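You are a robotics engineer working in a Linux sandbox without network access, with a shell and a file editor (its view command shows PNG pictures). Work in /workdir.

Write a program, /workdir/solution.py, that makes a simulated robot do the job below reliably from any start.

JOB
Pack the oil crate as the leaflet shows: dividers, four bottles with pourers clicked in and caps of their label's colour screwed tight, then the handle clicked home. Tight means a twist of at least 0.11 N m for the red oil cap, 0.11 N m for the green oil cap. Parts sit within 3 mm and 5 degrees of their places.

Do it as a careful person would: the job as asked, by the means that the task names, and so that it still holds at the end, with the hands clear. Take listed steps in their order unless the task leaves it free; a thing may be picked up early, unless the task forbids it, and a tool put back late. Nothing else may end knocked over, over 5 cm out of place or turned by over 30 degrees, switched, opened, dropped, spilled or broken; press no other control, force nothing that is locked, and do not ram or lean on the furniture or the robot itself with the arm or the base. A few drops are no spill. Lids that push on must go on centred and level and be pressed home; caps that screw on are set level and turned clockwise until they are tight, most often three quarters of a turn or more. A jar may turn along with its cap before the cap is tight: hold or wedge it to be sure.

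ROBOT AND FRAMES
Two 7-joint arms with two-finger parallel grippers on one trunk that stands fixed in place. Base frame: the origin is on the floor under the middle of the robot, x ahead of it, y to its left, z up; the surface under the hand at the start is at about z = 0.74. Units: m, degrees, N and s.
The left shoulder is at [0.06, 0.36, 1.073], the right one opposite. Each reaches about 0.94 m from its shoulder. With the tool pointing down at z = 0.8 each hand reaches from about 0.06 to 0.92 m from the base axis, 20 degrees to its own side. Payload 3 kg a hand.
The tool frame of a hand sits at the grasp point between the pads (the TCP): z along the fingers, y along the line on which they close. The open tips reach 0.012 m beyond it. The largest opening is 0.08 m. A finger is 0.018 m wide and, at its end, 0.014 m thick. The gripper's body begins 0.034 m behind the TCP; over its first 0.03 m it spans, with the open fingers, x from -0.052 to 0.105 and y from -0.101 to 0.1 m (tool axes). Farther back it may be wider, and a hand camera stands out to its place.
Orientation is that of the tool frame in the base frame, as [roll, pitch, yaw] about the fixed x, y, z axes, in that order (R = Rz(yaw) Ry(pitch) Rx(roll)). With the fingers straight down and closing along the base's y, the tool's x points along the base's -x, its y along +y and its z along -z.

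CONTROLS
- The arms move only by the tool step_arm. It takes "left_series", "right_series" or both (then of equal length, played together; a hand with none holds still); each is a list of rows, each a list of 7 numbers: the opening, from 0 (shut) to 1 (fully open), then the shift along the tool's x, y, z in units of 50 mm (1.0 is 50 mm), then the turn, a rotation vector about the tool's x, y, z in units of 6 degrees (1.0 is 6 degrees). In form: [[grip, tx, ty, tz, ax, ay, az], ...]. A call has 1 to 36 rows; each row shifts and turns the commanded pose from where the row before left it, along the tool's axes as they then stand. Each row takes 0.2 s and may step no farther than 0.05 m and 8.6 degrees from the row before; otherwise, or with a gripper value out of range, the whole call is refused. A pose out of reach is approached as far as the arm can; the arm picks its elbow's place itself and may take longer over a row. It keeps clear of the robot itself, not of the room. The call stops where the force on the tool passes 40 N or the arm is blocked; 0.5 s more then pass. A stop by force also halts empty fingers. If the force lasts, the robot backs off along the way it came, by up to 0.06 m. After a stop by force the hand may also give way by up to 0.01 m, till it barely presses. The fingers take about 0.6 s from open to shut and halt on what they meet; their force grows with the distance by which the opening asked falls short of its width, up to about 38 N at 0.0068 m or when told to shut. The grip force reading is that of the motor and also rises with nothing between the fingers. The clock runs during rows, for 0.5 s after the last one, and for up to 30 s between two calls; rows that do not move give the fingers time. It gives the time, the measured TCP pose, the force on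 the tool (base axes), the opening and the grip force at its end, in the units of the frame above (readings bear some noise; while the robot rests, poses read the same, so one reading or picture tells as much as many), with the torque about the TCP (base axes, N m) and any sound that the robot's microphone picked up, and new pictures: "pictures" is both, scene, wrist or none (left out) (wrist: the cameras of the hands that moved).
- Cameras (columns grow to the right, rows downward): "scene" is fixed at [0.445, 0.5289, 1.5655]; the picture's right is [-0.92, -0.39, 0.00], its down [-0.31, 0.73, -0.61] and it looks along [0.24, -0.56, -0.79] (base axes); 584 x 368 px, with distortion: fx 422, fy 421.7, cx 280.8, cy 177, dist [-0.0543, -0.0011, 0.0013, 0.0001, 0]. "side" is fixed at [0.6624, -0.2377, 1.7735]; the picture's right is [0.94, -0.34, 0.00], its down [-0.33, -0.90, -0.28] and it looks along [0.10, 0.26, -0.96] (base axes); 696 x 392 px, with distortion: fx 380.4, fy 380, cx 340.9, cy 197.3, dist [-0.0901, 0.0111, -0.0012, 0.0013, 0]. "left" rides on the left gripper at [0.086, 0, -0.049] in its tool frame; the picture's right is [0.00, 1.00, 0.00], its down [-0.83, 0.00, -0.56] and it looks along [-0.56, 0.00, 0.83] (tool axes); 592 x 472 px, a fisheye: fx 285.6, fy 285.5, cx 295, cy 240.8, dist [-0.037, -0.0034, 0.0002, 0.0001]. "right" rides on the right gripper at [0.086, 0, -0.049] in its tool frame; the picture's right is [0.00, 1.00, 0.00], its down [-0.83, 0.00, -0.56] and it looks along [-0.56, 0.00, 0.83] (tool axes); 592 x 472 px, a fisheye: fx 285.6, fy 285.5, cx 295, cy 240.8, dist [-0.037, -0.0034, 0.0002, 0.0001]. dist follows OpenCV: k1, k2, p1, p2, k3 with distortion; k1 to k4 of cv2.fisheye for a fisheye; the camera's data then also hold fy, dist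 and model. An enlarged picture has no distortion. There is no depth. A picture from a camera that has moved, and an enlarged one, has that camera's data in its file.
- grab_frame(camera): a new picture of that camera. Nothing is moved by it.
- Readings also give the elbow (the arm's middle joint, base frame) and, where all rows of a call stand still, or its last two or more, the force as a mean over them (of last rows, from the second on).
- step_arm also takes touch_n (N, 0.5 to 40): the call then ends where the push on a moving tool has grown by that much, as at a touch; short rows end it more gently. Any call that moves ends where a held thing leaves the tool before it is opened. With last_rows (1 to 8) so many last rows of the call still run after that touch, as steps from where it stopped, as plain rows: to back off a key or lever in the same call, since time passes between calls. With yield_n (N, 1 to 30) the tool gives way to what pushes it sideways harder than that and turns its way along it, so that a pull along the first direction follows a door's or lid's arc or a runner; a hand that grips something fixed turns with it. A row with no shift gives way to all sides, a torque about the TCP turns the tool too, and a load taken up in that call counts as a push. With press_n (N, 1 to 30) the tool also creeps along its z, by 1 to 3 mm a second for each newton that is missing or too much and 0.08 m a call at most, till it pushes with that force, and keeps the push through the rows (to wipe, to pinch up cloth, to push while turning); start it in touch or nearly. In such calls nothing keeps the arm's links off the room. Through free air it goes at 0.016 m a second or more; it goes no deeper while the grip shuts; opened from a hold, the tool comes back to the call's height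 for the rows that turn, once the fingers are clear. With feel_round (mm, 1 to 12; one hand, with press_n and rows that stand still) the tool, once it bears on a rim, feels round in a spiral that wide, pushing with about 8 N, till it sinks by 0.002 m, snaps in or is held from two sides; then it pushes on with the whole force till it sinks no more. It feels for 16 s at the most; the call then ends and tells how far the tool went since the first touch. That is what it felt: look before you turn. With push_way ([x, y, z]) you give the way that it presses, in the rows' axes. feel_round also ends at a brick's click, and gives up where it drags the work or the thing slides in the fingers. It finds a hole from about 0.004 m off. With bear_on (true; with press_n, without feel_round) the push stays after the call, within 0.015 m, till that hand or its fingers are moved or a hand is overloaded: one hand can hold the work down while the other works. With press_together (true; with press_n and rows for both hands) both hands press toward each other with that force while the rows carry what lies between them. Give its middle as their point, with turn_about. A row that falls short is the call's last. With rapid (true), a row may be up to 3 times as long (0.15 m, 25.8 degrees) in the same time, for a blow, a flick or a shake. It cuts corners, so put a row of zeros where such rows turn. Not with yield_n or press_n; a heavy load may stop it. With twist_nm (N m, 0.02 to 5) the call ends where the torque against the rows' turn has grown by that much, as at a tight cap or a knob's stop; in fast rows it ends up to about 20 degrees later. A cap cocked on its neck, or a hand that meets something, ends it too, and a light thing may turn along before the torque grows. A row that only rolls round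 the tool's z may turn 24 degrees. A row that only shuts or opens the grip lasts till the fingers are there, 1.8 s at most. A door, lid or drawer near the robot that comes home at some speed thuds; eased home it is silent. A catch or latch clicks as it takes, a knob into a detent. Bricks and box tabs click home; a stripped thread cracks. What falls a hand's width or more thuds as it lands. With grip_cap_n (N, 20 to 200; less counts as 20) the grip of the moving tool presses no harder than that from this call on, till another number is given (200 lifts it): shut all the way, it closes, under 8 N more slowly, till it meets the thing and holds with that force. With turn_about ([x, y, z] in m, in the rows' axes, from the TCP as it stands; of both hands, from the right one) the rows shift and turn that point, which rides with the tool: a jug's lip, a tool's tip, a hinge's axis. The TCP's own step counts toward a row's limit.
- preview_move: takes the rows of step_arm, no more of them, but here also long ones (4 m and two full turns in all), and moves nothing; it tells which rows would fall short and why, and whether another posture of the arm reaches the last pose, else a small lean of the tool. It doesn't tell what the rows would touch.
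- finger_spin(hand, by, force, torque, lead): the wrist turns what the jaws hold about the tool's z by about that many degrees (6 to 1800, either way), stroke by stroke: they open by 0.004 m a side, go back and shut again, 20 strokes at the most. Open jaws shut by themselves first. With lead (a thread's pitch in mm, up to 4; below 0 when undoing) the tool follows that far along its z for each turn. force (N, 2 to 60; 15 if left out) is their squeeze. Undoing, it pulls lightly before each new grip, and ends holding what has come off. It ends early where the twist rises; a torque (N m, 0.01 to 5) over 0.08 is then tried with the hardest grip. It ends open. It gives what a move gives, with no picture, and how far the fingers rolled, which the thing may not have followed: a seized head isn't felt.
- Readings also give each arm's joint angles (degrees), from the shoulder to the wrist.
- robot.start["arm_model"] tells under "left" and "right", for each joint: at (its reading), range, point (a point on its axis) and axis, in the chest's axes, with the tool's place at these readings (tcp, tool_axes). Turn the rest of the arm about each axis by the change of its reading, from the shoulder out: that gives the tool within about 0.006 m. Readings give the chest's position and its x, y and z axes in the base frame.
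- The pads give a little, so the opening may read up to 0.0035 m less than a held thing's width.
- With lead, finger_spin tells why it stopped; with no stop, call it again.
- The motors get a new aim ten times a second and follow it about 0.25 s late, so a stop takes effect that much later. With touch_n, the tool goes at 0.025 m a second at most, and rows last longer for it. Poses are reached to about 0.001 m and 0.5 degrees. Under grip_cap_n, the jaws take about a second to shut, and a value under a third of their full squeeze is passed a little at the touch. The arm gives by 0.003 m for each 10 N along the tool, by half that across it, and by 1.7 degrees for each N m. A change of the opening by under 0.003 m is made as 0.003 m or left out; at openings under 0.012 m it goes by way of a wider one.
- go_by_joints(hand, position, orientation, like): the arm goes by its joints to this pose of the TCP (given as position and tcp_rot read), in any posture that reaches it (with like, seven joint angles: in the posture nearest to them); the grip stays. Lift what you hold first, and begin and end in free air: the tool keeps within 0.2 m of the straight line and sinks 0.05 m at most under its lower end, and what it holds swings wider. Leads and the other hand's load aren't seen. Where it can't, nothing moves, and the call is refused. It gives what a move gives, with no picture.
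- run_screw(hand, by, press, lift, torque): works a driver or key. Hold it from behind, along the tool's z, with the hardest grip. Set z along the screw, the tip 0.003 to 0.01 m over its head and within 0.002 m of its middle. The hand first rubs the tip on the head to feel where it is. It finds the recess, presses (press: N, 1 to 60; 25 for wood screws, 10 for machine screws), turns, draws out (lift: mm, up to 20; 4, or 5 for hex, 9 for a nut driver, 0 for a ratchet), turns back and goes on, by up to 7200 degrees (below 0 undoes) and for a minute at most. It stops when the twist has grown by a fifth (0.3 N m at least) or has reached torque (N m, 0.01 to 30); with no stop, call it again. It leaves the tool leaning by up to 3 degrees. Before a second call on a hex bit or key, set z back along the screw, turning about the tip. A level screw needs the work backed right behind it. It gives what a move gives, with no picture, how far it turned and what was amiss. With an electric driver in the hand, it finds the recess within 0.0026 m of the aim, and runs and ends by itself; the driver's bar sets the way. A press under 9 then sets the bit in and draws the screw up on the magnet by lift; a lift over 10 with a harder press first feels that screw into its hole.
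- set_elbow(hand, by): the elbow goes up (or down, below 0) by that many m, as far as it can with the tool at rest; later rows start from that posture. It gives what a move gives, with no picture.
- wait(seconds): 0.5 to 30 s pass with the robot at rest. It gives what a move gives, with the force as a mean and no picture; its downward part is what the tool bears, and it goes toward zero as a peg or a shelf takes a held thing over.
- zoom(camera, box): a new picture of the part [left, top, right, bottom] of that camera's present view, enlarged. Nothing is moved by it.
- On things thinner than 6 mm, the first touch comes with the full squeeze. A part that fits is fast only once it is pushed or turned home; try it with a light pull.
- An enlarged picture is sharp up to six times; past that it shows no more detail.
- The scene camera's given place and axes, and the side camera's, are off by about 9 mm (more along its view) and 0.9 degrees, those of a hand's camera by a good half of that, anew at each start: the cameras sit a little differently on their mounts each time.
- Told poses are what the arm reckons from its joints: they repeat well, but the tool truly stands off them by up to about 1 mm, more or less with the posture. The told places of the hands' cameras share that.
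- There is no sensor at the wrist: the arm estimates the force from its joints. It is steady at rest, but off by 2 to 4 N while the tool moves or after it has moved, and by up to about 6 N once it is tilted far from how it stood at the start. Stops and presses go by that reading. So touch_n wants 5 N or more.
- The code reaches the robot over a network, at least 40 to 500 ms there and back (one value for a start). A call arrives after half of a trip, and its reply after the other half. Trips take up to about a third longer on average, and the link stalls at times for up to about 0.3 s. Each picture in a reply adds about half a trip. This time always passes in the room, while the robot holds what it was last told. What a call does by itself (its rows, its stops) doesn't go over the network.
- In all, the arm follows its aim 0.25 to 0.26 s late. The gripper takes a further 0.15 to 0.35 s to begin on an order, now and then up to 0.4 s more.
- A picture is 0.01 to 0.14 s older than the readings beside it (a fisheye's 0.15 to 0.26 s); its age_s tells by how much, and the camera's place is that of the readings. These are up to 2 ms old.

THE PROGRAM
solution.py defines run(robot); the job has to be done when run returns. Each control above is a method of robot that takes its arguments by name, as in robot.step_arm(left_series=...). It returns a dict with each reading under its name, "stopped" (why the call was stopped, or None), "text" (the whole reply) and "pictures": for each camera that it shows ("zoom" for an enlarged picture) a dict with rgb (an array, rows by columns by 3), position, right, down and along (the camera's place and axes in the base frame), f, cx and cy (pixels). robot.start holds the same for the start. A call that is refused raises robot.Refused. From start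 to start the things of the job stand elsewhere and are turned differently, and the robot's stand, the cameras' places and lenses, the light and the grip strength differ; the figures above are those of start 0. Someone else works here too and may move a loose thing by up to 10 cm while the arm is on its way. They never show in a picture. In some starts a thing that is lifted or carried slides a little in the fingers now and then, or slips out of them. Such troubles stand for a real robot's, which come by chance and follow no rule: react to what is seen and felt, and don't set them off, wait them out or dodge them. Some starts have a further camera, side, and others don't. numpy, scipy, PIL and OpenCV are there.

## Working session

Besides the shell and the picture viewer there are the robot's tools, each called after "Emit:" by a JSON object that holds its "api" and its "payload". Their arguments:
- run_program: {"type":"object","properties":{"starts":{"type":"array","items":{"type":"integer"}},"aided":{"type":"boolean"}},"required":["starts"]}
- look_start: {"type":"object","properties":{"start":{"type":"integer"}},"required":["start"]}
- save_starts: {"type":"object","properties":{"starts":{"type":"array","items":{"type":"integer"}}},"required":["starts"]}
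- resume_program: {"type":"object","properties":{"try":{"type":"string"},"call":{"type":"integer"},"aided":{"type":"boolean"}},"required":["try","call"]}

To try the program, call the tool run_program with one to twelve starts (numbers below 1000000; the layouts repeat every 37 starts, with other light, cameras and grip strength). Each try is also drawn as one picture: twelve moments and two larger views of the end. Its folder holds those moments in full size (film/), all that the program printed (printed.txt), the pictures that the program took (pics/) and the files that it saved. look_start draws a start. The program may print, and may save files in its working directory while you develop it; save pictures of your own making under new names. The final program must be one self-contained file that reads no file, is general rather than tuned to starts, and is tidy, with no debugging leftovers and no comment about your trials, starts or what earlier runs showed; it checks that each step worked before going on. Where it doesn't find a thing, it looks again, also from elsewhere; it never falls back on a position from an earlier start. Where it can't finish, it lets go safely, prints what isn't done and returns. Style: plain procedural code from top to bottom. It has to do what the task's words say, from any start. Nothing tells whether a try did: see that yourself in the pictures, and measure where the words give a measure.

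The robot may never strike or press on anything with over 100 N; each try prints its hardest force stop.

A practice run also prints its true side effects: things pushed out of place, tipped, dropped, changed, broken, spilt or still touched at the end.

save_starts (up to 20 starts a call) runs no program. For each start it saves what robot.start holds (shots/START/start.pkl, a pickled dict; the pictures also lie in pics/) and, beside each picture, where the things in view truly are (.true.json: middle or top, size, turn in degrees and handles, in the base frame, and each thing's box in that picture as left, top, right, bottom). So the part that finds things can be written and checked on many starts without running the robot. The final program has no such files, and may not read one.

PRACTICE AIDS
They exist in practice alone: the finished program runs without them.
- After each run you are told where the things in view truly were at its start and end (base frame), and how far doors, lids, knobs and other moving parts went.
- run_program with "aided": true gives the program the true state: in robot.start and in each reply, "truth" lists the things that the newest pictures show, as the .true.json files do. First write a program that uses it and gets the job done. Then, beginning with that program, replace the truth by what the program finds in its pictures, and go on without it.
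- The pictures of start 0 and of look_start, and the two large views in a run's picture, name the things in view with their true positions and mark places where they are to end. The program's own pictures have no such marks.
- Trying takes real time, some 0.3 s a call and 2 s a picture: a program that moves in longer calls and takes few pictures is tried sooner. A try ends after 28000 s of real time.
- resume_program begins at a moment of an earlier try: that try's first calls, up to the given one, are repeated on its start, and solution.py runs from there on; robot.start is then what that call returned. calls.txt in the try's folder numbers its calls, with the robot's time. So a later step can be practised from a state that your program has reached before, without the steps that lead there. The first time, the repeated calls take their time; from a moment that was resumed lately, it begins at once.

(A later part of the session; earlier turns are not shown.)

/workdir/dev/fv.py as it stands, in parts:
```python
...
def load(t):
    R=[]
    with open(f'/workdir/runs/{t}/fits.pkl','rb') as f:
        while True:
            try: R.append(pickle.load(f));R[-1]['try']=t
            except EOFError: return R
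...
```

Emit:
{"api": "run_program", "payload": {"starts": [242,243,244,245,246,247,248,249,250,251,252,253], "aided": true}}

```text
start 242: the program ran to its end; ended at 970 s after 392 calls; force stops 0; side effects: none; picture: runs/079_start242/film.png
truly, at the start (base frame, m): oil gift crate middle [0.611, 0.034, 0.773], turned -73.0 degrees; slotted divider middle [0.745, 0.285, 0.773], turned -90.0 degrees; slotted divider middle [0.79, 0.285, 0.773], turned -90.0 degrees; sesame oil bottle middle [0.668, 0.378, 0.809], turned -88.0 degrees; sesame oil bottle middle [0.592, -0.256, 0.809], turned 147.0 degrees; perilla oil bottle middle [0.676, 0.26, 0.809], turned 145.0 degrees; perilla oil bottle middle [0.662, -0.129, 0.809], turned -98.0 degrees; oil pourer middle [0.6, 0.313, 0.756], turned -90.0 degrees; red oil cap middle [0.582, 0.179, 0.76], turned -50.0 degrees; oil pourer middle [0.677, -0.224, 0.756], turned -104.0 degrees; red oil cap middle [0.57, -0.14, 0.76], turned -90.0 degrees; oil pourer middle [0.544, 0.25, 0.756], turned -147.0 degrees; green oil cap middle [0.503, 0.326, 0.755], turned 65.0 degrees; oil pourer middle [0.578, -0.198, 0.756], turned 103.0 degrees; green oil cap middle [0.665, -0.332, 0.76], turned -120.0 degrees; crate handle middle [0.78, -0.225, 0.825], turned -90.0 degrees
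truly, at the end (base frame, m): oil gift crate middle [0.616, 0.034, 0.773], turned -66.0 degrees; sesame oil bottle middle [0.58, 0.049, 0.812], turned -66.0 degrees; sesame oil bottle middle [0.602, -0.001, 0.812], turned 114.0 degrees; perilla oil bottle middle [0.65, 0.021, 0.812], turned 114.0 degrees; perilla oil bottle middle [0.629, 0.07, 0.812], turned -66.0 degrees; red oil cap middle [0.58, 0.049, 0.879], turned 19.0 degrees; red oil cap middle [0.602, -0.001, 0.879], turned -81.0 degrees; green oil cap middle [0.65, 0.021, 0.879], turned 44.0 degrees; green oil cap middle [0.629, 0.07, 0.879], turned -46.0 degrees; crate handle middle [0.616, 0.034, 0.856], turned -66.0 degrees; divider tray middle [0.675, 0.285, 0.748], turned -90.0 degrees
The crate is packed.
VERDICT 16 []

start 243: the program ran to its end; ended at 1556 s after 461 calls; force stops 0; side effects: none; picture: runs/079_start243/film.png
truly, at the start (base frame, m): oil gift crate middle [0.668, 0.047, 0.773], turned -12.0 degrees; slotted divider middle [0.795, 0.285, 0.773], turned -90.0 degrees; slotted divider middle [0.84, 0.285, 0.773], turned -90.0 degrees; sesame oil bottle middle [0.725, 0.376, 0.809], turned -142.0 degrees; sesame oil bottle middle [0.654, -0.257, 0.809], turned 175.0 degrees; perilla oil bottle middle [0.729, 0.267, 0.809], turned 149.0 degrees; perilla oil bottle middle [0.713, -0.129, 0.809], turned -5.0 degrees; oil pourer middle [0.591, 0.35, 0.756], turned -25.0 degrees; red oil cap middle [0.661, 0.247, 0.76], turned 93.0 degrees; oil pourer middle [0.652, -0.16, 0.756], turned 75.0 degrees; red oil cap middle [0.749, -0.206, 0.76], turned -47.0 degrees; oil pourer middle [0.553, 0.288, 0.751], turned -21.0 degrees; green oil cap middle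 [0.554, 0.414, 0.755], turned 50.0 degrees; oil pourer middle [0.612, -0.142, 0.756], turned 9.0 degrees; green oil cap middle [0.62, -0.31, 0.76], turned -90.0 degrees; crate handle middle [0.83, -0.225, 0.825], turned -90.0 degrees
truly, at the end (base frame, m): oil gift crate middle [0.678, 0.046, 0.773], turned -10.0 degrees; sesame oil bottle middle [0.647, 0.024, 0.812], turned 170.0 degrees; sesame oil bottle middle [0.698, 0.014, 0.812], turned 169.0 degrees; perilla oil bottle middle [0.71, 0.067, 0.812], turned 169.0 degrees; perilla oil bottle middle [0.657, 0.077, 0.812], turned -10.0 degrees; red oil cap middle [0.698, 0.014, 0.879], turned 95.0 degrees; red oil cap middle [0.647, 0.024, 0.879], turned -12.0 degrees; green oil cap middle [0.657, 0.077, 0.879], turned 38.0 degrees; green oil cap middle [0.71, 0.067, 0.879], turned -84.0 degrees; crate handle middle [0.678, 0.046, 0.856], turned -10.0 degrees
Trouble: the divider slipped out of the left hand.
Trouble: the green bottle slipped out of the left hand.
The crate is packed.
VERDICT 15 []

start 244: the program ran to its end; ended at 1150 s after 419 calls; force stops 0; side effects: none; picture: runs/079_start244/film.png
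truly, at the start (base frame, m): oil gift crate middle [0.726, -0.12, 0.773], turned -121.0 degrees; slotted divider middle [0.795, 0.135, 0.773], turned -90.0 degrees; slotted divider middle [0.84, 0.135, 0.773], turned -90.0 degrees; sesame oil bottle middle [0.708, 0.208, 0.809], turned 132.0 degrees; sesame oil bottle middle [0.691, -0.435, 0.809], turned -117.0 degrees; perilla oil bottle middle [0.728, 0.094, 0.809], turned -33.0 degrees; perilla oil bottle middle [0.712, -0.347, 0.809], turned 147.0 degrees; oil pourer middle [0.553, 0.206, 0.751], turned -157.0 degrees; red oil cap middle [0.6, 0.048, 0.76], turned -131.0 degrees; oil pourer middle [0.612, -0.383, 0.756], turned -89.0 degrees; red oil cap middle [0.62, -0.29, 0.76], turned -90.0 degrees; oil pourer middle [0.556, 0.13, 0.751], turned -136.0 degrees; green oil cap middle [0.639, 0.199, 0.76], turned -10.0 degrees; oil pourer middle [0.65, -0.347, 0.756], turned -90.0 degrees; green oil cap middle [0.554, -0.273, 0.755], turned 12.0 degrees; crate handle middle [0.83, -0.375, 0.825], turned -90.0 degrees
truly, at the end (base frame, m): oil gift crate middle [0.634, -0.089, 0.773], turned -102.0 degrees; sesame oil bottle middle [0.602, -0.11, 0.812], turned 78.0 degrees; sesame oil bottle middle [0.614, -0.057, 0.812], turned -102.0 degrees; perilla oil bottle middle [0.665, -0.07, 0.812], turned -102.0 degrees; perilla oil bottle middle [0.654, -0.121, 0.812], turned -102.0 degrees; red oil cap middle [0.614, -0.057, 0.879], turned -112.0 degrees; red oil cap middle [0.602, -0.11, 0.879], turned -74.0 degrees; green oil cap middle [0.654, -0.121, 0.879], turned -22.0 degrees; green oil cap middle [0.665, -0.07, 0.879], turned 44.0 degrees; crate handle middle [0.634, -0.089, 0.856], turned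 -102.0 degrees; handle tray middle [0.725, -0.375, 0.752], turned -90.0 degrees
The crate is packed.
VERDICT 17 []

start 245: the program ran to its end; ended at 1180 s after 458 calls; force stops 0; side effects: none; picture: runs/079_start245/film.png
truly, at the start (base frame, m): oil gift crate middle [0.763, -0.025, 0.773], turned -143.0 degrees; slotted divider middle [0.845, 0.235, 0.773], turned -90.0 degrees; slotted divider middle [0.89, 0.235, 0.773], turned -90.0 degrees; sesame oil bottle middle [0.787, 0.324, 0.809], turned -121.0 degrees; sesame oil bottle middle [0.788, -0.314, 0.809], turned 168.0 degrees; perilla oil bottle middle [0.791, 0.211, 0.809], turned 105.0 degrees; perilla oil bottle middle [0.786, -0.189, 0.809], turned -122.0 degrees; oil pourer middle [0.609, 0.097, 0.751], turned -157.0 degrees; red oil cap middle [0.687, 0.157, 0.76], turned 108.0 degrees; oil pourer middle [0.702, -0.335, 0.756], turned -91.0 degrees; red oil cap middle [0.667, -0.172, 0.76], turned -28.0 degrees; oil pourer middle [0.606, 0.16, 0.751], turned 170.0 degrees; green oil cap middle [0.695, 0.339, 0.76], turned -89.0 degrees; oil pourer middle [0.719, -0.246, 0.756], turned 127.0 degrees; green oil cap middle [0.645, -0.322, 0.76], turned -134.0 degrees; crate handle middle [0.88, -0.275, 0.825], turned -90.0 degrees
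truly, at the end (base frame, m): oil gift crate middle [0.691, -0.017, 0.773], turned -135.0 degrees; slotted divider middle [0.692, -0.017, 0.776], turned -135.0 degrees; slotted divider middle [0.692, -0.017, 0.776], turned -45.0 degrees; sesame oil bottle middle [0.693, 0.02, 0.812], turned -135.0 degrees; sesame oil bottle middle [0.654, -0.017, 0.812], turned -135.0 degrees; perilla oil bottle middle [0.69, -0.055, 0.812], turned 44.0 degrees; perilla oil bottle middle [0.729, -0.017, 0.812], turned -134.0 degrees; red oil cap middle [0.693, 0.02, 0.879], turned 119.0 degrees; red oil cap middle [0.654, -0.017, 0.879], turned -13.0 degrees; green oil cap middle [0.69, -0.055, 0.879], turned -84.0 degrees; green oil cap middle [0.729, -0.017, 0.879], turned -130.0 degrees; crate handle middle [0.691, -0.017, 0.856], turned -135.0 degrees
Trouble: the green bottle slipped out of the left hand.
The crate is packed.
VERDICT 15 ['red bottle [ 0. -3.  0.] y0 t0', 'red cap [ 0. -3.  0.] y0 t0', 'pourer [ 0. -3.  0.] y0 t0']

start 246: the program ran to its end; ended at 928 s after 367 calls; force stops 0; side effects: none; picture: runs/079_start246/film.png
truly, at the start (base frame, m): oil gift crate middle [0.657, -0.026, 0.773], turned 123.0 degrees; slotted divider middle [0.795, 0.235, 0.773], turned -90.0 degrees; slotted divider middle [0.84, 0.235, 0.773], turned -90.0 degrees; sesame oil bottle middle [0.719, 0.322, 0.809], turned 83.0 degrees; sesame oil bottle middle [0.72, -0.325, 0.809], turned -90.0 degrees; perilla oil bottle middle [0.72, 0.185, 0.809], turned -90.0 degrees; perilla oil bottle middle [0.754, -0.187, 0.809], turned -165.0 degrees; oil pourer middle [0.665, 0.348, 0.756], turned 152.0 degrees; red oil cap middle [0.625, 0.129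, 0.76], turned 95.0 degrees; oil pourer middle [0.67, -0.329, 0.756], turned 82.0 degrees; red oil cap middle [0.62, -0.19, 0.76], turned -90.0 degrees; oil pourer middle [0.552, 0.146, 0.751], turned 37.0 degrees; green oil cap middle [0.553, 0.283, 0.755], turned -133.0 degrees; oil pourer middle [0.667, -0.23, 0.756], turned -53.0 degrees; green oil cap middle [0.719, -0.372, 0.76], turned -29.0 degrees; crate handle middle [0.83, -0.275, 0.825], turned -90.0 degrees
truly, at the end (base frame, m): oil gift crate middle [0.664, -0.03, 0.773], turned 127.0 degrees; sesame oil bottle middle [0.658, -0.067, 0.812], turned 128.0 degrees; sesame oil bottle middle [0.626, -0.025, 0.812], turned -52.0 degrees; perilla oil bottle middle [0.669, 0.008, 0.812], turned -53.0 degrees; perilla oil bottle middle [0.701, -0.035, 0.812], turned -51.0 degrees; red oil cap middle [0.658, -0.067, 0.879], turned 88.0 degrees; red oil cap middle [0.626, -0.025, 0.879], turned -112.0 degrees; green oil cap middle [0.669, 0.008, 0.879], turned -142.0 degrees; green oil cap middle [0.701, -0.035, 0.879], turned -6.0 degrees; crate handle middle [0.664, -0.03, 0.856], turned -53.0 degrees
The crate is packed.
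VERDICT 15 []

start 247: the program ran to its end; ended at 1015 s after 418 calls; force stops 0; side effects: none; picture: runs/079_start247/film.png
truly, at the start (base frame, m): oil gift crate middle [0.732, -0.048, 0.773], turned -155.0 degrees; slotted divider middle [0.745, 0.185, 0.773], turned -90.0 degrees; slotted divider middle [0.79, 0.185, 0.773], turned -90.0 degrees; sesame oil bottle middle [0.681, 0.257, 0.809], turned 145.0 degrees; sesame oil bottle middle [0.673, -0.375, 0.809], turned 83.0 degrees; perilla oil bottle middle [0.687, 0.166, 0.809], turned 41.0 degrees; perilla oil bottle middle [0.674, -0.262, 0.809], turned 121.0 degrees; oil pourer middle [0.523, 0.017, 0.75], turned -125.0 degrees; red oil cap middle [0.556, 0.159, 0.76], turned -125.0 degrees; oil pourer middle [0.574, -0.337, 0.756], turned -141.0 degrees; red oil cap middle [0.594, -0.26, 0.76], turned 103.0 degrees; oil pourer middle [0.503, 0.112, 0.751], turned 40.0 degrees; green oil cap middle [0.637, 0.332, 0.755], turned -126.0 degrees; oil pourer middle [0.572, -0.103, 0.751], turned 57.0 degrees; green oil cap middle [0.525, -0.356, 0.76], turned 153.0 degrees; crate handle middle [0.764, -0.367, 0.825], turned -98.0 degrees
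truly, at the end (base frame, m): oil gift crate middle [0.675, -0.039, 0.773], turned -154.0 degrees; slotted divider middle [0.675, -0.039, 0.776], turned -64.0 degrees; sesame oil bottle middle [0.688, -0.003, 0.812], turned -154.0 degrees; sesame oil bottle middle [0.639, -0.027, 0.812], turned 26.0 degrees; perilla oil bottle middle [0.663, -0.074, 0.812], turned 26.0 degrees; perilla oil bottle middle [0.71, -0.051, 0.812], turned -154.0 degrees; red oil cap middle [0.688, -0.003, 0.879], turned -52.0 degrees; red oil cap middle [0.639, -0.027, 0.879], turned 112.0 degrees; green oil cap middle [0.71, -0.051, 0.879], turned -144.0 degrees; green oil cap middle [0.663, -0.074, 0.879], turned 116.0 degrees; crate handle middle [0.675, -0.039, 0.856], turned -154.0 degrees; handle tray middle [0.66, -0.352, 0.752], turned -98.0 degrees
The crate is packed.
VERDICT 16 []

start 248: the program ran to its end; ended at 1052 s after 391 calls; force stops 0; side effects: none; picture: runs/079_start248/film.png
truly, at the start (base frame, m): oil gift crate middle [0.699, -0.125, 0.773], turned -44.0 degrees; slotted divider middle [0.803, 0.136, 0.773], turned -90.0 degrees; slotted divider middle [0.848, 0.136, 0.773], turned -90.0 degrees; sesame oil bottle middle [0.728, 0.186, 0.809], turned -90.0 degrees; sesame oil bottle middle [0.712, -0.439, 0.809], turned -92.0 degrees; perilla oil bottle middle [0.73, 0.071, 0.809], turned 10.0 degrees; perilla oil bottle middle [0.737, -0.31, 0.809], turned -154.0 degrees; oil pourer middle [0.619, 0.151, 0.756], turned -75.0 degrees; red oil cap middle [0.6, 0.054, 0.76], turned 159.0 degrees; oil pourer middle [0.695, -0.381, 0.756], turned 159.0 degrees; red oil cap middle [0.617, -0.301, 0.76], turned -92.0 degrees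; oil pourer middle [0.551, 0.14, 0.751], turned -72.0 degrees; green oil cap middle [0.625, 0.238, 0.76], turned 146.0 degrees; oil pourer middle [0.644, -0.359, 0.756], turned -92.0 degrees; green oil cap middle [0.594, -0.453, 0.76], turned -113.0 degrees; crate handle middle [0.823, -0.393, 0.825], turned -92.0 degrees
truly, at the end (base frame, m): oil gift crate middle [0.64, -0.095, 0.773], turned -42.0 degrees; slotted divider middle [0.64, -0.096, 0.776], turned -132.0 degrees; sesame oil bottle middle [0.602, -0.097, 0.812], turned -42.0 degrees; sesame oil bottle middle [0.643, -0.133, 0.812], turned -42.0 degrees; perilla oil bottle middle [0.678, -0.094, 0.812], turned -42.0 degrees; perilla oil bottle middle [0.638, -0.058, 0.812], turned -40.0 degrees; red oil cap middle [0.602, -0.097, 0.879], turned 102.0 degrees; red oil cap middle [0.643, -0.133, 0.879], turned -71.0 degrees; green oil cap middle [0.638, -0.058, 0.879], turned 137.0 degrees; green oil cap middle [0.678, -0.094, 0.879], turned -110.0 degrees; crate handle middle [0.64, -0.095, 0.856], turned -42.0 degrees; handle tray middle [0.718, -0.389, 0.752], turned -92.0 degrees
The crate is packed.
VERDICT 16 []

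start 249: the program ran to its end; ended at 1146 s after 411 calls; force stops 0; side effects: none; picture: runs/079_start249/film.png
truly, at the start (base frame, m): oil gift crate middle [0.666, -0.093, 0.773], turned -179.0 degrees; slotted divider middle [0.695, 0.185, 0.773], turned -90.0 degrees; slotted divider middle [0.74, 0.185, 0.773], turned -90.0 degrees; sesame oil bottle middle [0.644, 0.264, 0.809], turned -151.0 degrees; sesame oil bottle middle [0.633, -0.385, 0.809], turned 72.0 degrees; perilla oil bottle middle [0.641, 0.095, 0.809], turned -132.0 degrees; perilla oil bottle middle [0.618, -0.259, 0.809], turned -124.0 degrees; oil pourer middle [0.637, 0.348, 0.75], turned -1.0 degrees; red oil cap middle [0.498, 0.149, 0.76], turned -138.0 degrees; oil pourer middle [0.51, -0.353, 0.756], turned -3.0 degrees; red oil cap middle [0.514, -0.099, 0.755], turned -106.0 degrees; oil pourer middle [0.547, 0.095, 0.756], turned -116.0 degrees; green oil cap middle [0.576, 0.244, 0.76], turned 175.0 degrees; oil pourer middle [0.553, -0.286, 0.756], turned 115.0 degrees; green oil cap middle [0.49, -0.443, 0.76], turned 115.0 degrees; crate handle middle [0.726, -0.358, 0.825], turned -95.0 degrees
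truly, at the end (base frame, m): oil gift crate middle [0.651, -0.073, 0.773], turned 180.0 degrees; sesame oil bottle middle [0.625, -0.047, 0.812], turned 180.0 degrees; sesame oil bottle middle [0.679, -0.047, 0.812], turned 180.0 degrees; perilla oil bottle middle [0.625, -0.099, 0.812], turned 180.0 degrees; perilla oil bottle middle [0.676, -0.099, 0.812], turned 180.0 degrees; red oil cap middle [0.625, -0.047, 0.879], turned -140.0 degrees; red oil cap middle [0.679, -0.047, 0.879], turned -136.0 degrees; green oil cap middle [0.625, -0.099, 0.879], turned -175.0 degrees; green oil cap middle [0.676, -0.099, 0.879], turned 161.0 degrees; crate handle middle [0.651, -0.073, 0.856], turned 180.0 degrees; handle tray middle [0.621, -0.348, 0.752], turned -95.0 degrees
The crate is packed.
VERDICT 15 []

start 250: the program ran to its end; ended at 1074 s after 433 calls; force stops 0; side effects: none; picture: runs/079_start250/film.png
truly, at the start (base frame, m): oil gift crate middle [0.783, -0.089, 0.773], turned 87.0 degrees; slotted divider middle [0.845, 0.185, 0.773], turned -90.0 degrees; slotted divider middle [0.89, 0.185, 0.773], turned -90.0 degrees; sesame oil bottle middle [0.766, 0.218, 0.809], turned -9.0 degrees; sesame oil bottle middle [0.8, -0.379, 0.809], turned -171.0 degrees; perilla oil bottle middle [0.766, 0.09, 0.809], turned -85.0 degrees; perilla oil bottle middle [0.744, -0.261, 0.809], turned -12.0 degrees; oil pourer middle [0.639, 0.25, 0.756], turned -68.0 degrees; red oil cap middle [0.693, 0.076, 0.76], turned 97.0 degrees; oil pourer middle [0.685, -0.269, 0.756], turned -170.0 degrees; red oil cap middle [0.672, -0.113, 0.755], turned -169.0 degrees; oil pourer middle [0.701, 0.143, 0.756], turned -6.0 degrees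; green oil cap middle [0.698, 0.263, 0.76], turned -69.0 degrees; oil pourer middle [0.668, -0.175, 0.751], turned 154.0 degrees; green oil cap middle [0.701, -0.436, 0.76], turned -3.0 degrees; crate handle middle [0.882, -0.355, 0.825], turned -92.0 degrees
truly, at the end (base frame, m): oil gift crate middle [0.672, -0.039, 0.773], turned 72.0 degrees; slotted divider middle [0.672, -0.04, 0.776], turned -108.0 degrees; slotted divider middle [0.672, -0.039, 0.776], turned -18.0 degrees; sesame oil bottle middle [0.654, -0.006, 0.812], turned -108.0 degrees; sesame oil bottle middle [0.638, -0.056, 0.812], turned -108.0 degrees; perilla oil bottle middle [0.69, -0.074, 0.812], turned -108.0 degrees; perilla oil bottle middle [0.705, -0.023, 0.812], turned 72.0 degrees; red oil cap middle [0.654, -0.006, 0.879], turned 96.0 degrees; red oil cap middle [0.638, -0.056, 0.879], turned 173.0 degrees; green oil cap middle [0.705, -0.023, 0.879], turned -55.0 degrees; green oil cap middle [0.69, -0.074, 0.879], turned 41.0 degrees; crate handle middle [0.672, -0.039, 0.856], turned -108.0 degrees
The crate is packed.
VERDICT 16 []

start 251: the program ran to its end; ended at 1138 s after 478 calls; force stops 0; side effects: none; picture: runs/079_start251/film.png
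truly, at the start (base frame, m): oil gift crate middle [0.793, -0.095, 0.773], turned -92.0 degrees; slotted divider middle [0.845, 0.135, 0.773], turned -90.0 degrees; slotted divider middle [0.89, 0.135, 0.773], turned -90.0 degrees; sesame oil bottle middle [0.754, 0.172, 0.809], turned -12.0 degrees; sesame oil bottle middle [0.794, -0.42, 0.809], turned -79.0 degrees; perilla oil bottle middle [0.757, 0.057, 0.809], turned 39.0 degrees; perilla oil bottle middle [0.799, -0.306, 0.809], turned -179.0 degrees; oil pourer middle [0.791, 0.282, 0.751], turned 132.0 degrees; red oil cap middle [0.603, 0.075, 0.755], turned 65.0 degrees; oil pourer middle [0.695, -0.416, 0.756], turned -78.0 degrees; red oil cap middle [0.66, -0.183, 0.755], turned 41.0 degrees; oil pourer middle [0.637, 0.139, 0.756], turned 99.0 degrees; green oil cap middle [0.604, 0.272, 0.755], turned -124.0 degrees; oil pourer middle [0.668, -0.32, 0.756], turned -171.0 degrees; green oil cap middle [0.64, -0.375, 0.76], turned 166.0 degrees; crate handle middle [0.87, -0.359, 0.825], turned -91.0 degrees
truly, at the end (base frame, m): oil gift crate middle [0.653, -0.076, 0.773], turned -91.0 degrees; slotted divider middle [0.653, -0.076, 0.776], turned -91.0 degrees; slotted divider middle [0.653, -0.075, 0.776], turned -1.0 degrees; sesame oil bottle middle [0.625, -0.101, 0.812], turned -91.0 degrees; sesame oil bottle middle [0.628, -0.048, 0.812], turned -91.0 degrees; perilla oil bottle middle [0.68, -0.049, 0.812], turned 91.0 degrees; perilla oil bottle middle [0.679, -0.102, 0.812], turned -92.0 degrees; red oil cap middle [0.628, -0.048, 0.879], turned 63.0 degrees; red oil cap middle [0.625, -0.101, 0.879], turned 11.0 degrees; green oil cap middle [0.679, -0.102, 0.879], turned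 -126.0 degrees; green oil cap middle [0.68, -0.049, 0.879], turned 172.0 degrees; crate handle middle [0.653, -0.076, 0.856], turned -91.0 degrees
The crate is packed.
VERDICT 16 []

start 252: the program ran to its end; ended at 1047 s after 417 calls; force stops 0; side effects: none; picture: runs/079_start252/film.png
truly, at the start (base frame, m): oil gift crate middle [0.749, -0.041, 0.773], turned 123.0 degrees; slotted divider middle [0.849, 0.213, 0.773], turned -91.0 degrees; slotted divider middle [0.894, 0.212, 0.773], turned -91.0 degrees; sesame oil bottle middle [0.757, 0.309, 0.809], turned 20.0 degrees; sesame oil bottle middle [0.77, -0.325, 0.809], turned -90.0 degrees; perilla oil bottle middle [0.742, 0.221, 0.809], turned 10.0 degrees; perilla oil bottle middle [0.783, -0.241, 0.809], turned 27.0 degrees; oil pourer middle [0.606, 0.092, 0.751], turned 119.0 degrees; red oil cap middle [0.699, 0.148, 0.76], turned 18.0 degrees; oil pourer middle [0.677, -0.301, 0.756], turned -155.0 degrees; red oil cap middle [0.67, -0.19, 0.76], turned -90.0 degrees; oil pourer middle [0.673, 0.215, 0.756], turned -126.0 degrees; green oil cap middle [0.665, 0.283, 0.76], turned -48.0 degrees; oil pourer middle [0.666, -0.249, 0.756], turned 42.0 degrees; green oil cap middle [0.598, -0.384, 0.755], turned 177.0 degrees; crate handle middle [0.88, -0.275, 0.825], turned -90.0 degrees
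truly, at the end (base frame, m): oil gift crate middle [0.677, -0.043, 0.773], turned 123.0 degrees; slotted divider middle [0.677, -0.044, 0.776], turned -57.0 degrees; slotted divider middle [0.677, -0.044, 0.776], turned -147.0 degrees; sesame oil bottle middle [0.64, -0.035, 0.812], turned -58.0 degrees; sesame oil bottle middle [0.668, -0.08, 0.812], turned -57.0 degrees; perilla oil bottle middle [0.714, -0.051, 0.812], turned -57.0 degrees; perilla oil bottle middle [0.686, -0.007, 0.812], turned 123.0 degrees; red oil cap middle [0.668, -0.08, 0.879], turned 6.0 degrees; red oil cap middle [0.64, -0.035, 0.879], turned -90.0 degrees; green oil cap middle [0.714, -0.051, 0.879], turned -57.0 degrees; green oil cap middle [0.686, -0.007, 0.879], turned -109.0 degrees; crate handle middle [0.677, -0.043, 0.856], turned -57.0 degrees
The crate is packed.
VERDICT 15 []

start 253: the program ran to its end; ended at 1310 s after 479 calls; force stops 0; side effects: none; picture: runs/079_start253/film.png
truly, at the start (base frame, m): oil gift crate middle [0.804, -0.139, 0.773], turned -129.0 degrees; slotted divider middle [0.845, 0.135, 0.773], turned -90.0 degrees; slotted divider middle [0.89, 0.135, 0.773], turned -90.0 degrees; sesame oil bottle middle [0.81, 0.23, 0.809], turned -95.0 degrees; sesame oil bottle middle [0.77, -0.433, 0.809], turned 97.0 degrees; perilla oil bottle middle [0.79, 0.042, 0.809], turned -132.0 degrees; perilla oil bottle middle [0.759, -0.356, 0.809], turned -95.0 degrees; oil pourer middle [0.717, 0.2, 0.756], turned 49.0 degrees; red oil cap middle [0.641, 0.139, 0.76], turned -6.0 degrees; oil pourer middle [0.683, -0.428, 0.756], turned -95.0 degrees; red oil cap middle [0.668, -0.229, 0.755], turned 148.0 degrees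; oil pourer middle [0.678, 0.055, 0.756], turned -37.0 degrees; green oil cap middle [0.648, 0.244, 0.76], turned 71.0 degrees; oil pourer middle [0.665, -0.361, 0.756], turned 141.0 degrees; green oil cap middle [0.703, -0.504, 0.76], turned 122.0 degrees; crate handle middle [0.865, -0.415, 0.825], turned -95.0 degrees
truly, at the end (base frame, m): oil gift crate middle [0.614, -0.069, 0.773], turned -178.0 degrees; slotted divider middle [0.615, -0.068, 0.776], turned -178.0 degrees; slotted divider middle [0.615, -0.069, 0.776], turned -88.0 degrees; sesame oil bottle middle [0.64, -0.042, 0.812], turned -178.0 degrees; sesame oil bottle middle [0.588, -0.043, 0.812], turned -178.0 degrees; perilla oil bottle middle [0.589, -0.096, 0.812], turned -178.0 degrees; perilla oil bottle middle [0.642, -0.096, 0.812], turned -178.0 degrees; red oil cap middle [0.588, -0.043, 0.879], turned -51.0 degrees; red oil cap middle [0.64, -0.042, 0.879], turned 45.0 degrees; green oil cap middle [0.642, -0.096, 0.879], turned -60.0 degrees; green oil cap middle [0.589, -0.096, 0.879], turned 125.0 degrees; crate handle middle [0.614, -0.069, 0.856], turned -179.0 degrees
Trouble: the crate isn't where it was.
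Trouble: the crate isn't where it was.
The crate is packed.
VERDICT 16 []
```

```bash
cd /workdir; export OMP_NUM_THREADS=1 OPENBLAS_NUM_THREADS=1; cat > /tmp/offs.py <<'E'
import pickle,glob,numpy as np,sys
out=[]
for f in sorted(glob.glob('runs/07[0-9]_start*/fits.pkl')+glob.glob('runs/06[0-9]_start*/fits.pkl')):
    recs=[]
    with open(f,'rb') as h:
        while True:
            try: r=pickle.load(h);recs.append((r['n'],r['truth']))
            except EOFError: break
    def bottles(T):
        C=[t for t in T or [] if t['name']=='oil gift crate']
        if not C: return []
        a=np.radians(C[0]['yaw']);R=np.array([[np.cos(a),np.sin(a)],[-np.sin(a),np.cos(a)]])
        L=[(1e3*R@(np.array(t['centre'][:2])-C[0]['centre'][:2]),(t['yaw']-C[0]['yaw']+90)%180-90) for t in T if 'bottle' in t['name'] and abs(t['centre'][2]-.812)<.002]
        return [(*(abs(p)-27.25),y) for p,y in L if abs(p).max()<35]
    n,T=recs[-1]
    if any(t['name']=='crate handle' and abs(t['centre'][2]-.856)<.003 for t in T or []):
        out+=[(f[5:17],*b) for b in bottles(T)]
pickle.dump(out,open('/tmp/offs.pkl','wb'))
A=np.array([o[1:] for o in out]);print(len(A),A.mean(0),A.std(0),A.min(0),A.max(0))
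for k in range(2): print(np.histogram(A[:,k],np.arange(-3.5,3.6,.5))[0])
d=np.hypot(A[:,0],A[:,1]);print(np.histogram(d,np.arange(0,4.1,.25))[0]);print(np.unique(A[:,2],return_counts=True))
for i in np.argsort(-d)[:12]: print(out[i][0],A[i].round(1),d[i].round(2))
E
timeout 500 python /tmp/offs.py
```

```text
232 [-0.74307965 -0.54948724  0.25862069] [0.70806528 0.69091694 0.7556761 ] [-2.28743424 -2.50126266 -1.        ] [1.09570102 0.93273528 3.        ]
[ 0  0  7 28 57 56 50 24  9  1  0  0  0  0]
[ 0  1  5 13 41 64 60 28 20  0  0  0  0  0]
[ 0 25 21 35 50 32 23 22 13  6  5  0  0  0  0  0]
(array([-1.,  0.,  1.,  2.,  3.]), array([ 18, 160,  32,  20,   2]))
070_start190 [-2.  -1.8  0. ] 2.69
069_start184 [-2.3 -1.2  0. ] 2.6
079_start249 [-2.2 -1.2  0. ] 2.57
079_start245 [ 0.3 -2.5  0. ] 2.52
075_start213 [-1.4 -2.1  0. ] 2.52
070_start194 [-1.4 -2.   0. ] 2.43
075_start219 [-1.8 -1.6  0. ] 2.42
060_start150 [-2.2 -0.9  0. ] 2.39
079_start244 [-2.2 -0.9  0. ] 2.39
075_start214 [-2.3 -0.1 -1. ] 2.29
075_start214 [-0.1 -2.3 -1. ] 2.29
075_start208 [-2. -1.  2.] 2.25
```

```bash
cd /workdir; export OMP_NUM_THREADS=1 OPENBLAS_NUM_THREADS=1; cat > /tmp/offs2.py <<'E'
import pickle,glob,numpy as np,sys,collections
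S=collections.defaultdict(list)
for f in sorted(glob.glob('runs/07[0-9]_start*/fits.pkl')):
    recs=[]
    with open(f,'rb') as h:
        while True:
            try: r=pickle.load(h);recs.append((r['n'],r['truth']))
            except EOFError: break
    seen={}
    for n,T in recs:
        C=[t for t in T or [] if t['name']=='oil gift crate']
        if not C: continue
        a=np.radians(C[0]['yaw']);R=np.array([[np.cos(a),np.sin(a)],[-np.sin(a),np.cos(a)]])
        for t in T:
            if 'bottle' in t['name'] and abs(t['centre'][2]-.812)<.002:
                d=np.array(t['centre'][:2])-C[0]['centre'][:2];p=1e3*R@d
                if abs(p).max()>35: continue
                on=[u['name'] for u in T if np.hypot(*(np.array(u['centre'][:2])-t['centre'][:2]))<.003 and abs(u['centre'][2]-.879)<.0015]
                st=2 if any('cap' in o for o in on) else 1 if on else 0
                w=R.T@(p-27.25*np.sign(p))
                seen.setdefault((st,*np.sign(p)),[]).append((*(abs(p)-27.25),*w))
    for k,v in seen.items(): S[k[0]].append(np.mean(v,0))
for k in sorted(S):
    A=np.array(S[k]);print(k,len(A),'mean',A.mean(0).round(2),'sd',A.std(0).round(2),'min',A.min(0).round(1),'max',A.max(0).round(1),'maxd',np.hypot(A[:,0],A[:,1]).max().round(2))
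E
timeout 500 python /tmp/offs2.py
```

```text
0 180 mean [-0.41 -0.49  0.13 -0.12] sd [0.65 0.7  0.78 0.83] min [-2.2 -2.3 -1.9 -2.2] max [0.9 0.9 2.7 1.8] maxd 2.7
1 144 mean [-0.65 -0.57  0.31 -0.16] sd [0.57 0.51 0.86 0.69] min [-1.9 -1.7 -1.3 -1.7] max [1.  0.7 1.9 1.3] maxd 1.97
2 143 mean [-0.73 -0.62  0.09  0.18] sd [0.57 0.49 0.84 0.85] min [-2.3 -2.  -2.2 -1.5] max [0.7 0.8 2.2 2.2] maxd 3.04
```

```bash
cd /workdir; for k in divider bottle pourer cap handle; do echo $k ok $(cat runs/07[059]_*/log.txt | grep "EASE.*$k True" | wc -l) wiggled $(cat runs/07[059]_*/log.txt | grep "EASE.*$k True" | grep -v "wiggles \[\]" | wc -l) fail $(cat runs/07[059]_*/log.txt | grep "EASE.*$k False" | wc -l); done; grep -H "EASE.*False" runs/07[059]_*/log.txt | cut -c1-200; grep -h "EASE.*bottle True" runs/07[059]_*/log.txt | grep -v "wiggles \[\]" | cut -c1-220 | head -20; python tools/sm.py 079 | cut -c1-200 | head -70
```

```text
divider ok 71 wiggled 2 fail 2
bottle ok 143 wiggled 4 fail 2
pourer ok 144 wiggled 0 fail 0
cap ok 143 wiggled 0 fail 13
handle ok 35 wiggled 1 fail 0
runs/070_start180/log.txt:292 682s   EASE red cap False h 13.0 J l [21.6, 39.0, 12.7, 87.9, -10.2, 53.7, -15.6] wiggles []
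runs/070_start186/log.txt:326 714s   EASE green cap False h 15.0 J r [26.4, 34.3, 1.8, 94.2, -2.0, 51.5, -24.1] wiggles []
runs/070_start186/log.txt:331 721s   EASE green cap False h 15.0 J r [25.9, 34.3, 2.3, 94.2, -1.8, 51.6, -24.0] wiggles []
runs/070_start189/log.txt:90 211s   EASE red bottle False h 8.1 J l [-7.4, 34.0, 39.8, 111.1, -29.4, 45.5, 5.7] wiggles ['0.8760>0.0']
runs/070_start193/log.txt:85 207s   EASE divider False h 26.6 J l [18.4, 56.4, 25.7, 74.3, -26.6, 55.0, -111.0] wiggles ['0.8511>2.4', '0.8471>1.6', '0.8339>1.4', '0.8314>1.3', '0.8285>1.0', '0.8271>1
runs/070_start193/log.txt:97 232s   EASE divider False h 21.8 J l [18.8, 56.2, 25.4, 75.2, -26.6, 54.5, -109.9] wiggles ['0.8184>1.6', '0.8161>0.3']
runs/075_start208/log.txt:393 946s   EASE red cap False h 12.6 J r [17.4, 40.2, 15.0, 86.4, -11.7, 54.0, -32.0] wiggles []
runs/075_start209/log.txt:169 486s   EASE red bottle False h 3.2 J l [-0.3, 37.5, 8.1, 108.4, 6.3, 44.0, -138.9] wiggles ['0.7879>0.1', '0.7876>0.1']
runs/075_start213/log.txt:311 789s   EASE green cap False h 11.7 J r [8.5, 36.5, 18.8, 93.2, -13.1, 53.0, -85.6] wiggles []
runs/075_start214/log.txt:411 975s   EASE red cap False h 14.1 J r [17.3, 25.8, 11.9, 112.5, -5.6, 33.4, -7.5] wiggles []
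runs/079_start244/log.txt:348 946s   EASE red cap False h 12.2 J l [25.6, 35.4, 13.6, 94.0, -10.7, 51.4, -16.1] wiggles []
runs/079_start244/log.txt:353 955s   EASE red cap False h 12.4 J l [25.5, 35.3, 13.7, 94.3, -10.7, 51.2, -16.0] wiggles []
runs/079_start244/log.txt:358 964s   EASE red cap False h 12.4 J l [25.6, 35.6, 13.7, 93.7, -10.8, 51.5, -16.0] wiggles []
runs/079_start249/log.txt:286 700s   EASE red cap False h 13.2 J l [27.3, 43.8, 8.6, 78.7, -7.8, 57.9, -6.7] wiggles []
runs/079_start249/log.txt:291 708s   EASE red cap False h 12.3 J l [27.0, 43.5, 8.9, 79.5, -7.6, 57.0, -7.3] wiggles []
runs/079_start249/log.txt:328 847s   EASE red cap False h 13.1 J l [25.2, 36.5, 12.9, 92.1, -10.0, 52.0, -4.6] wiggles []
runs/079_start251/log.txt:421 982s   EASE red cap False h 12.9 J r [7.6, 23.5, 17.1, 116.2, -8.0, 35.0, -16.3] wiggles []
150 340s   EASE red bottle True h 0.9 J r [10.6, 39.9, 19.4, 93.4, -16.3, 49.1, -99.3] wiggles ['0.9246>4.2']
96 205s   EASE green bottle True h 1.7 J l [15.1, 38.0, 17.8, 96.1, -14.3, 48.1, -34.2] wiggles ['0.9246>1.4']
210 752s   EASE red bottle True h 1.6 J l [16.0, 36.3, 15.7, 98.6, -11.0, 47.2, -20.5] wiggles ['0.9251>1.6']
163 346s   EASE green bottle True h 1.9 J l [19.6, 48.9, 19.3, 77.2, -17.8, 57.0, -4.3] wiggles ['0.9245>1.9']
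079_start242 969s: 96 EASE green bottle True h 1.7 wiggles ['0.9246>1.4'] | VERDICT 16 [] out0
079_start243 1553s: 30 TROUBLE the divider slipped out of the left hand | 38 STOCK missing ['divider'] [] | 43 STOCK missing ['divider'] [('divider', [0.845, 0.285, 0.773], 172)] | 48 STOCK missing ['
079_start244 1148s: 348 EASE red cap False h 12.2 wiggles [] | 353 EASE red cap False h 12.4 wiggles [] | 358 EASE red cap False h 12.4 wiggles [] | VERDICT 17 [] out0
079_start245 1179s: 16 TROUBLE the green bottle slipped out of the left hand | 26 Jr | 88 Jr | VERDICT 15 ['red bottle [ 0. -3. 0.] y0 t0', 'red cap [ 0. -3. 0.] y0 t0', 'pourer [ 0. -3. 0.] y0 t0'] o
079_start246 927s: 9 Jr | VERDICT 15 [] out0
079_start247 1015s: 7 STOCK missing [] [('pourer', [0.521, 0.016, 0.751], 112)] | 9 Jr | 11 INSPECT pourer [0.522, 0.017, 0.751] q 0.65 err [-0.7 0.1 0.7] yaw 0.0 tilt 112.0/112 | 25 INSPECT pourer [0
079_start248 1050s: 94 grip red bottle True q 0.74 n 298 wide 0.43 change [0.2 0.2 2. ] [ 0. -0.2 3.4] err [-0.4 0.2 0.8] yaw 1.3 tilt 0.2/ | VERDICT 16 [] out0
079_start249 1144s: 7 STOCK missing [] [('pourer', [0.637, 0.35, 0.751], 112)] | 9 Jr | 11 INSPECT pourer [0.637, 0.348, 0.751] q 0.77 err [-0. 0.2 0.7] yaw 0.0 tilt 112.0/112 | 24 INSPECT pourer [0.5
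079_start250 1073s: 9 Jr | 382 HOME red cap False [ 0.6 1.3 10.6] ([0.67, -0.038], 72.0) | VERDICT 16 [] out0
079_start251 1137s: 9 Jl | 11 Jr | 98 STOCK missing [] [('divider', [0.847, 0.135, 0.773], 169)] | 163 EASE green bottle True h 1.9 wiggles ['0.9245>1.9'] | 421 EASE red cap False h 12.9 wiggles [] | 
079_start252 1047s: 41 Jr | 57 Jr | VERDICT 15 [] out0
079_start253 1309s: 39 Jr | 65 EASE divider True h 0.2 wiggles ['0.8524>1.5'] | 370 TRUTH crate None off by [-12. -6. 1.] tilt 0 | 371 TROUBLE the crate isn't where it was | 396 TRUTH crate None off b
```

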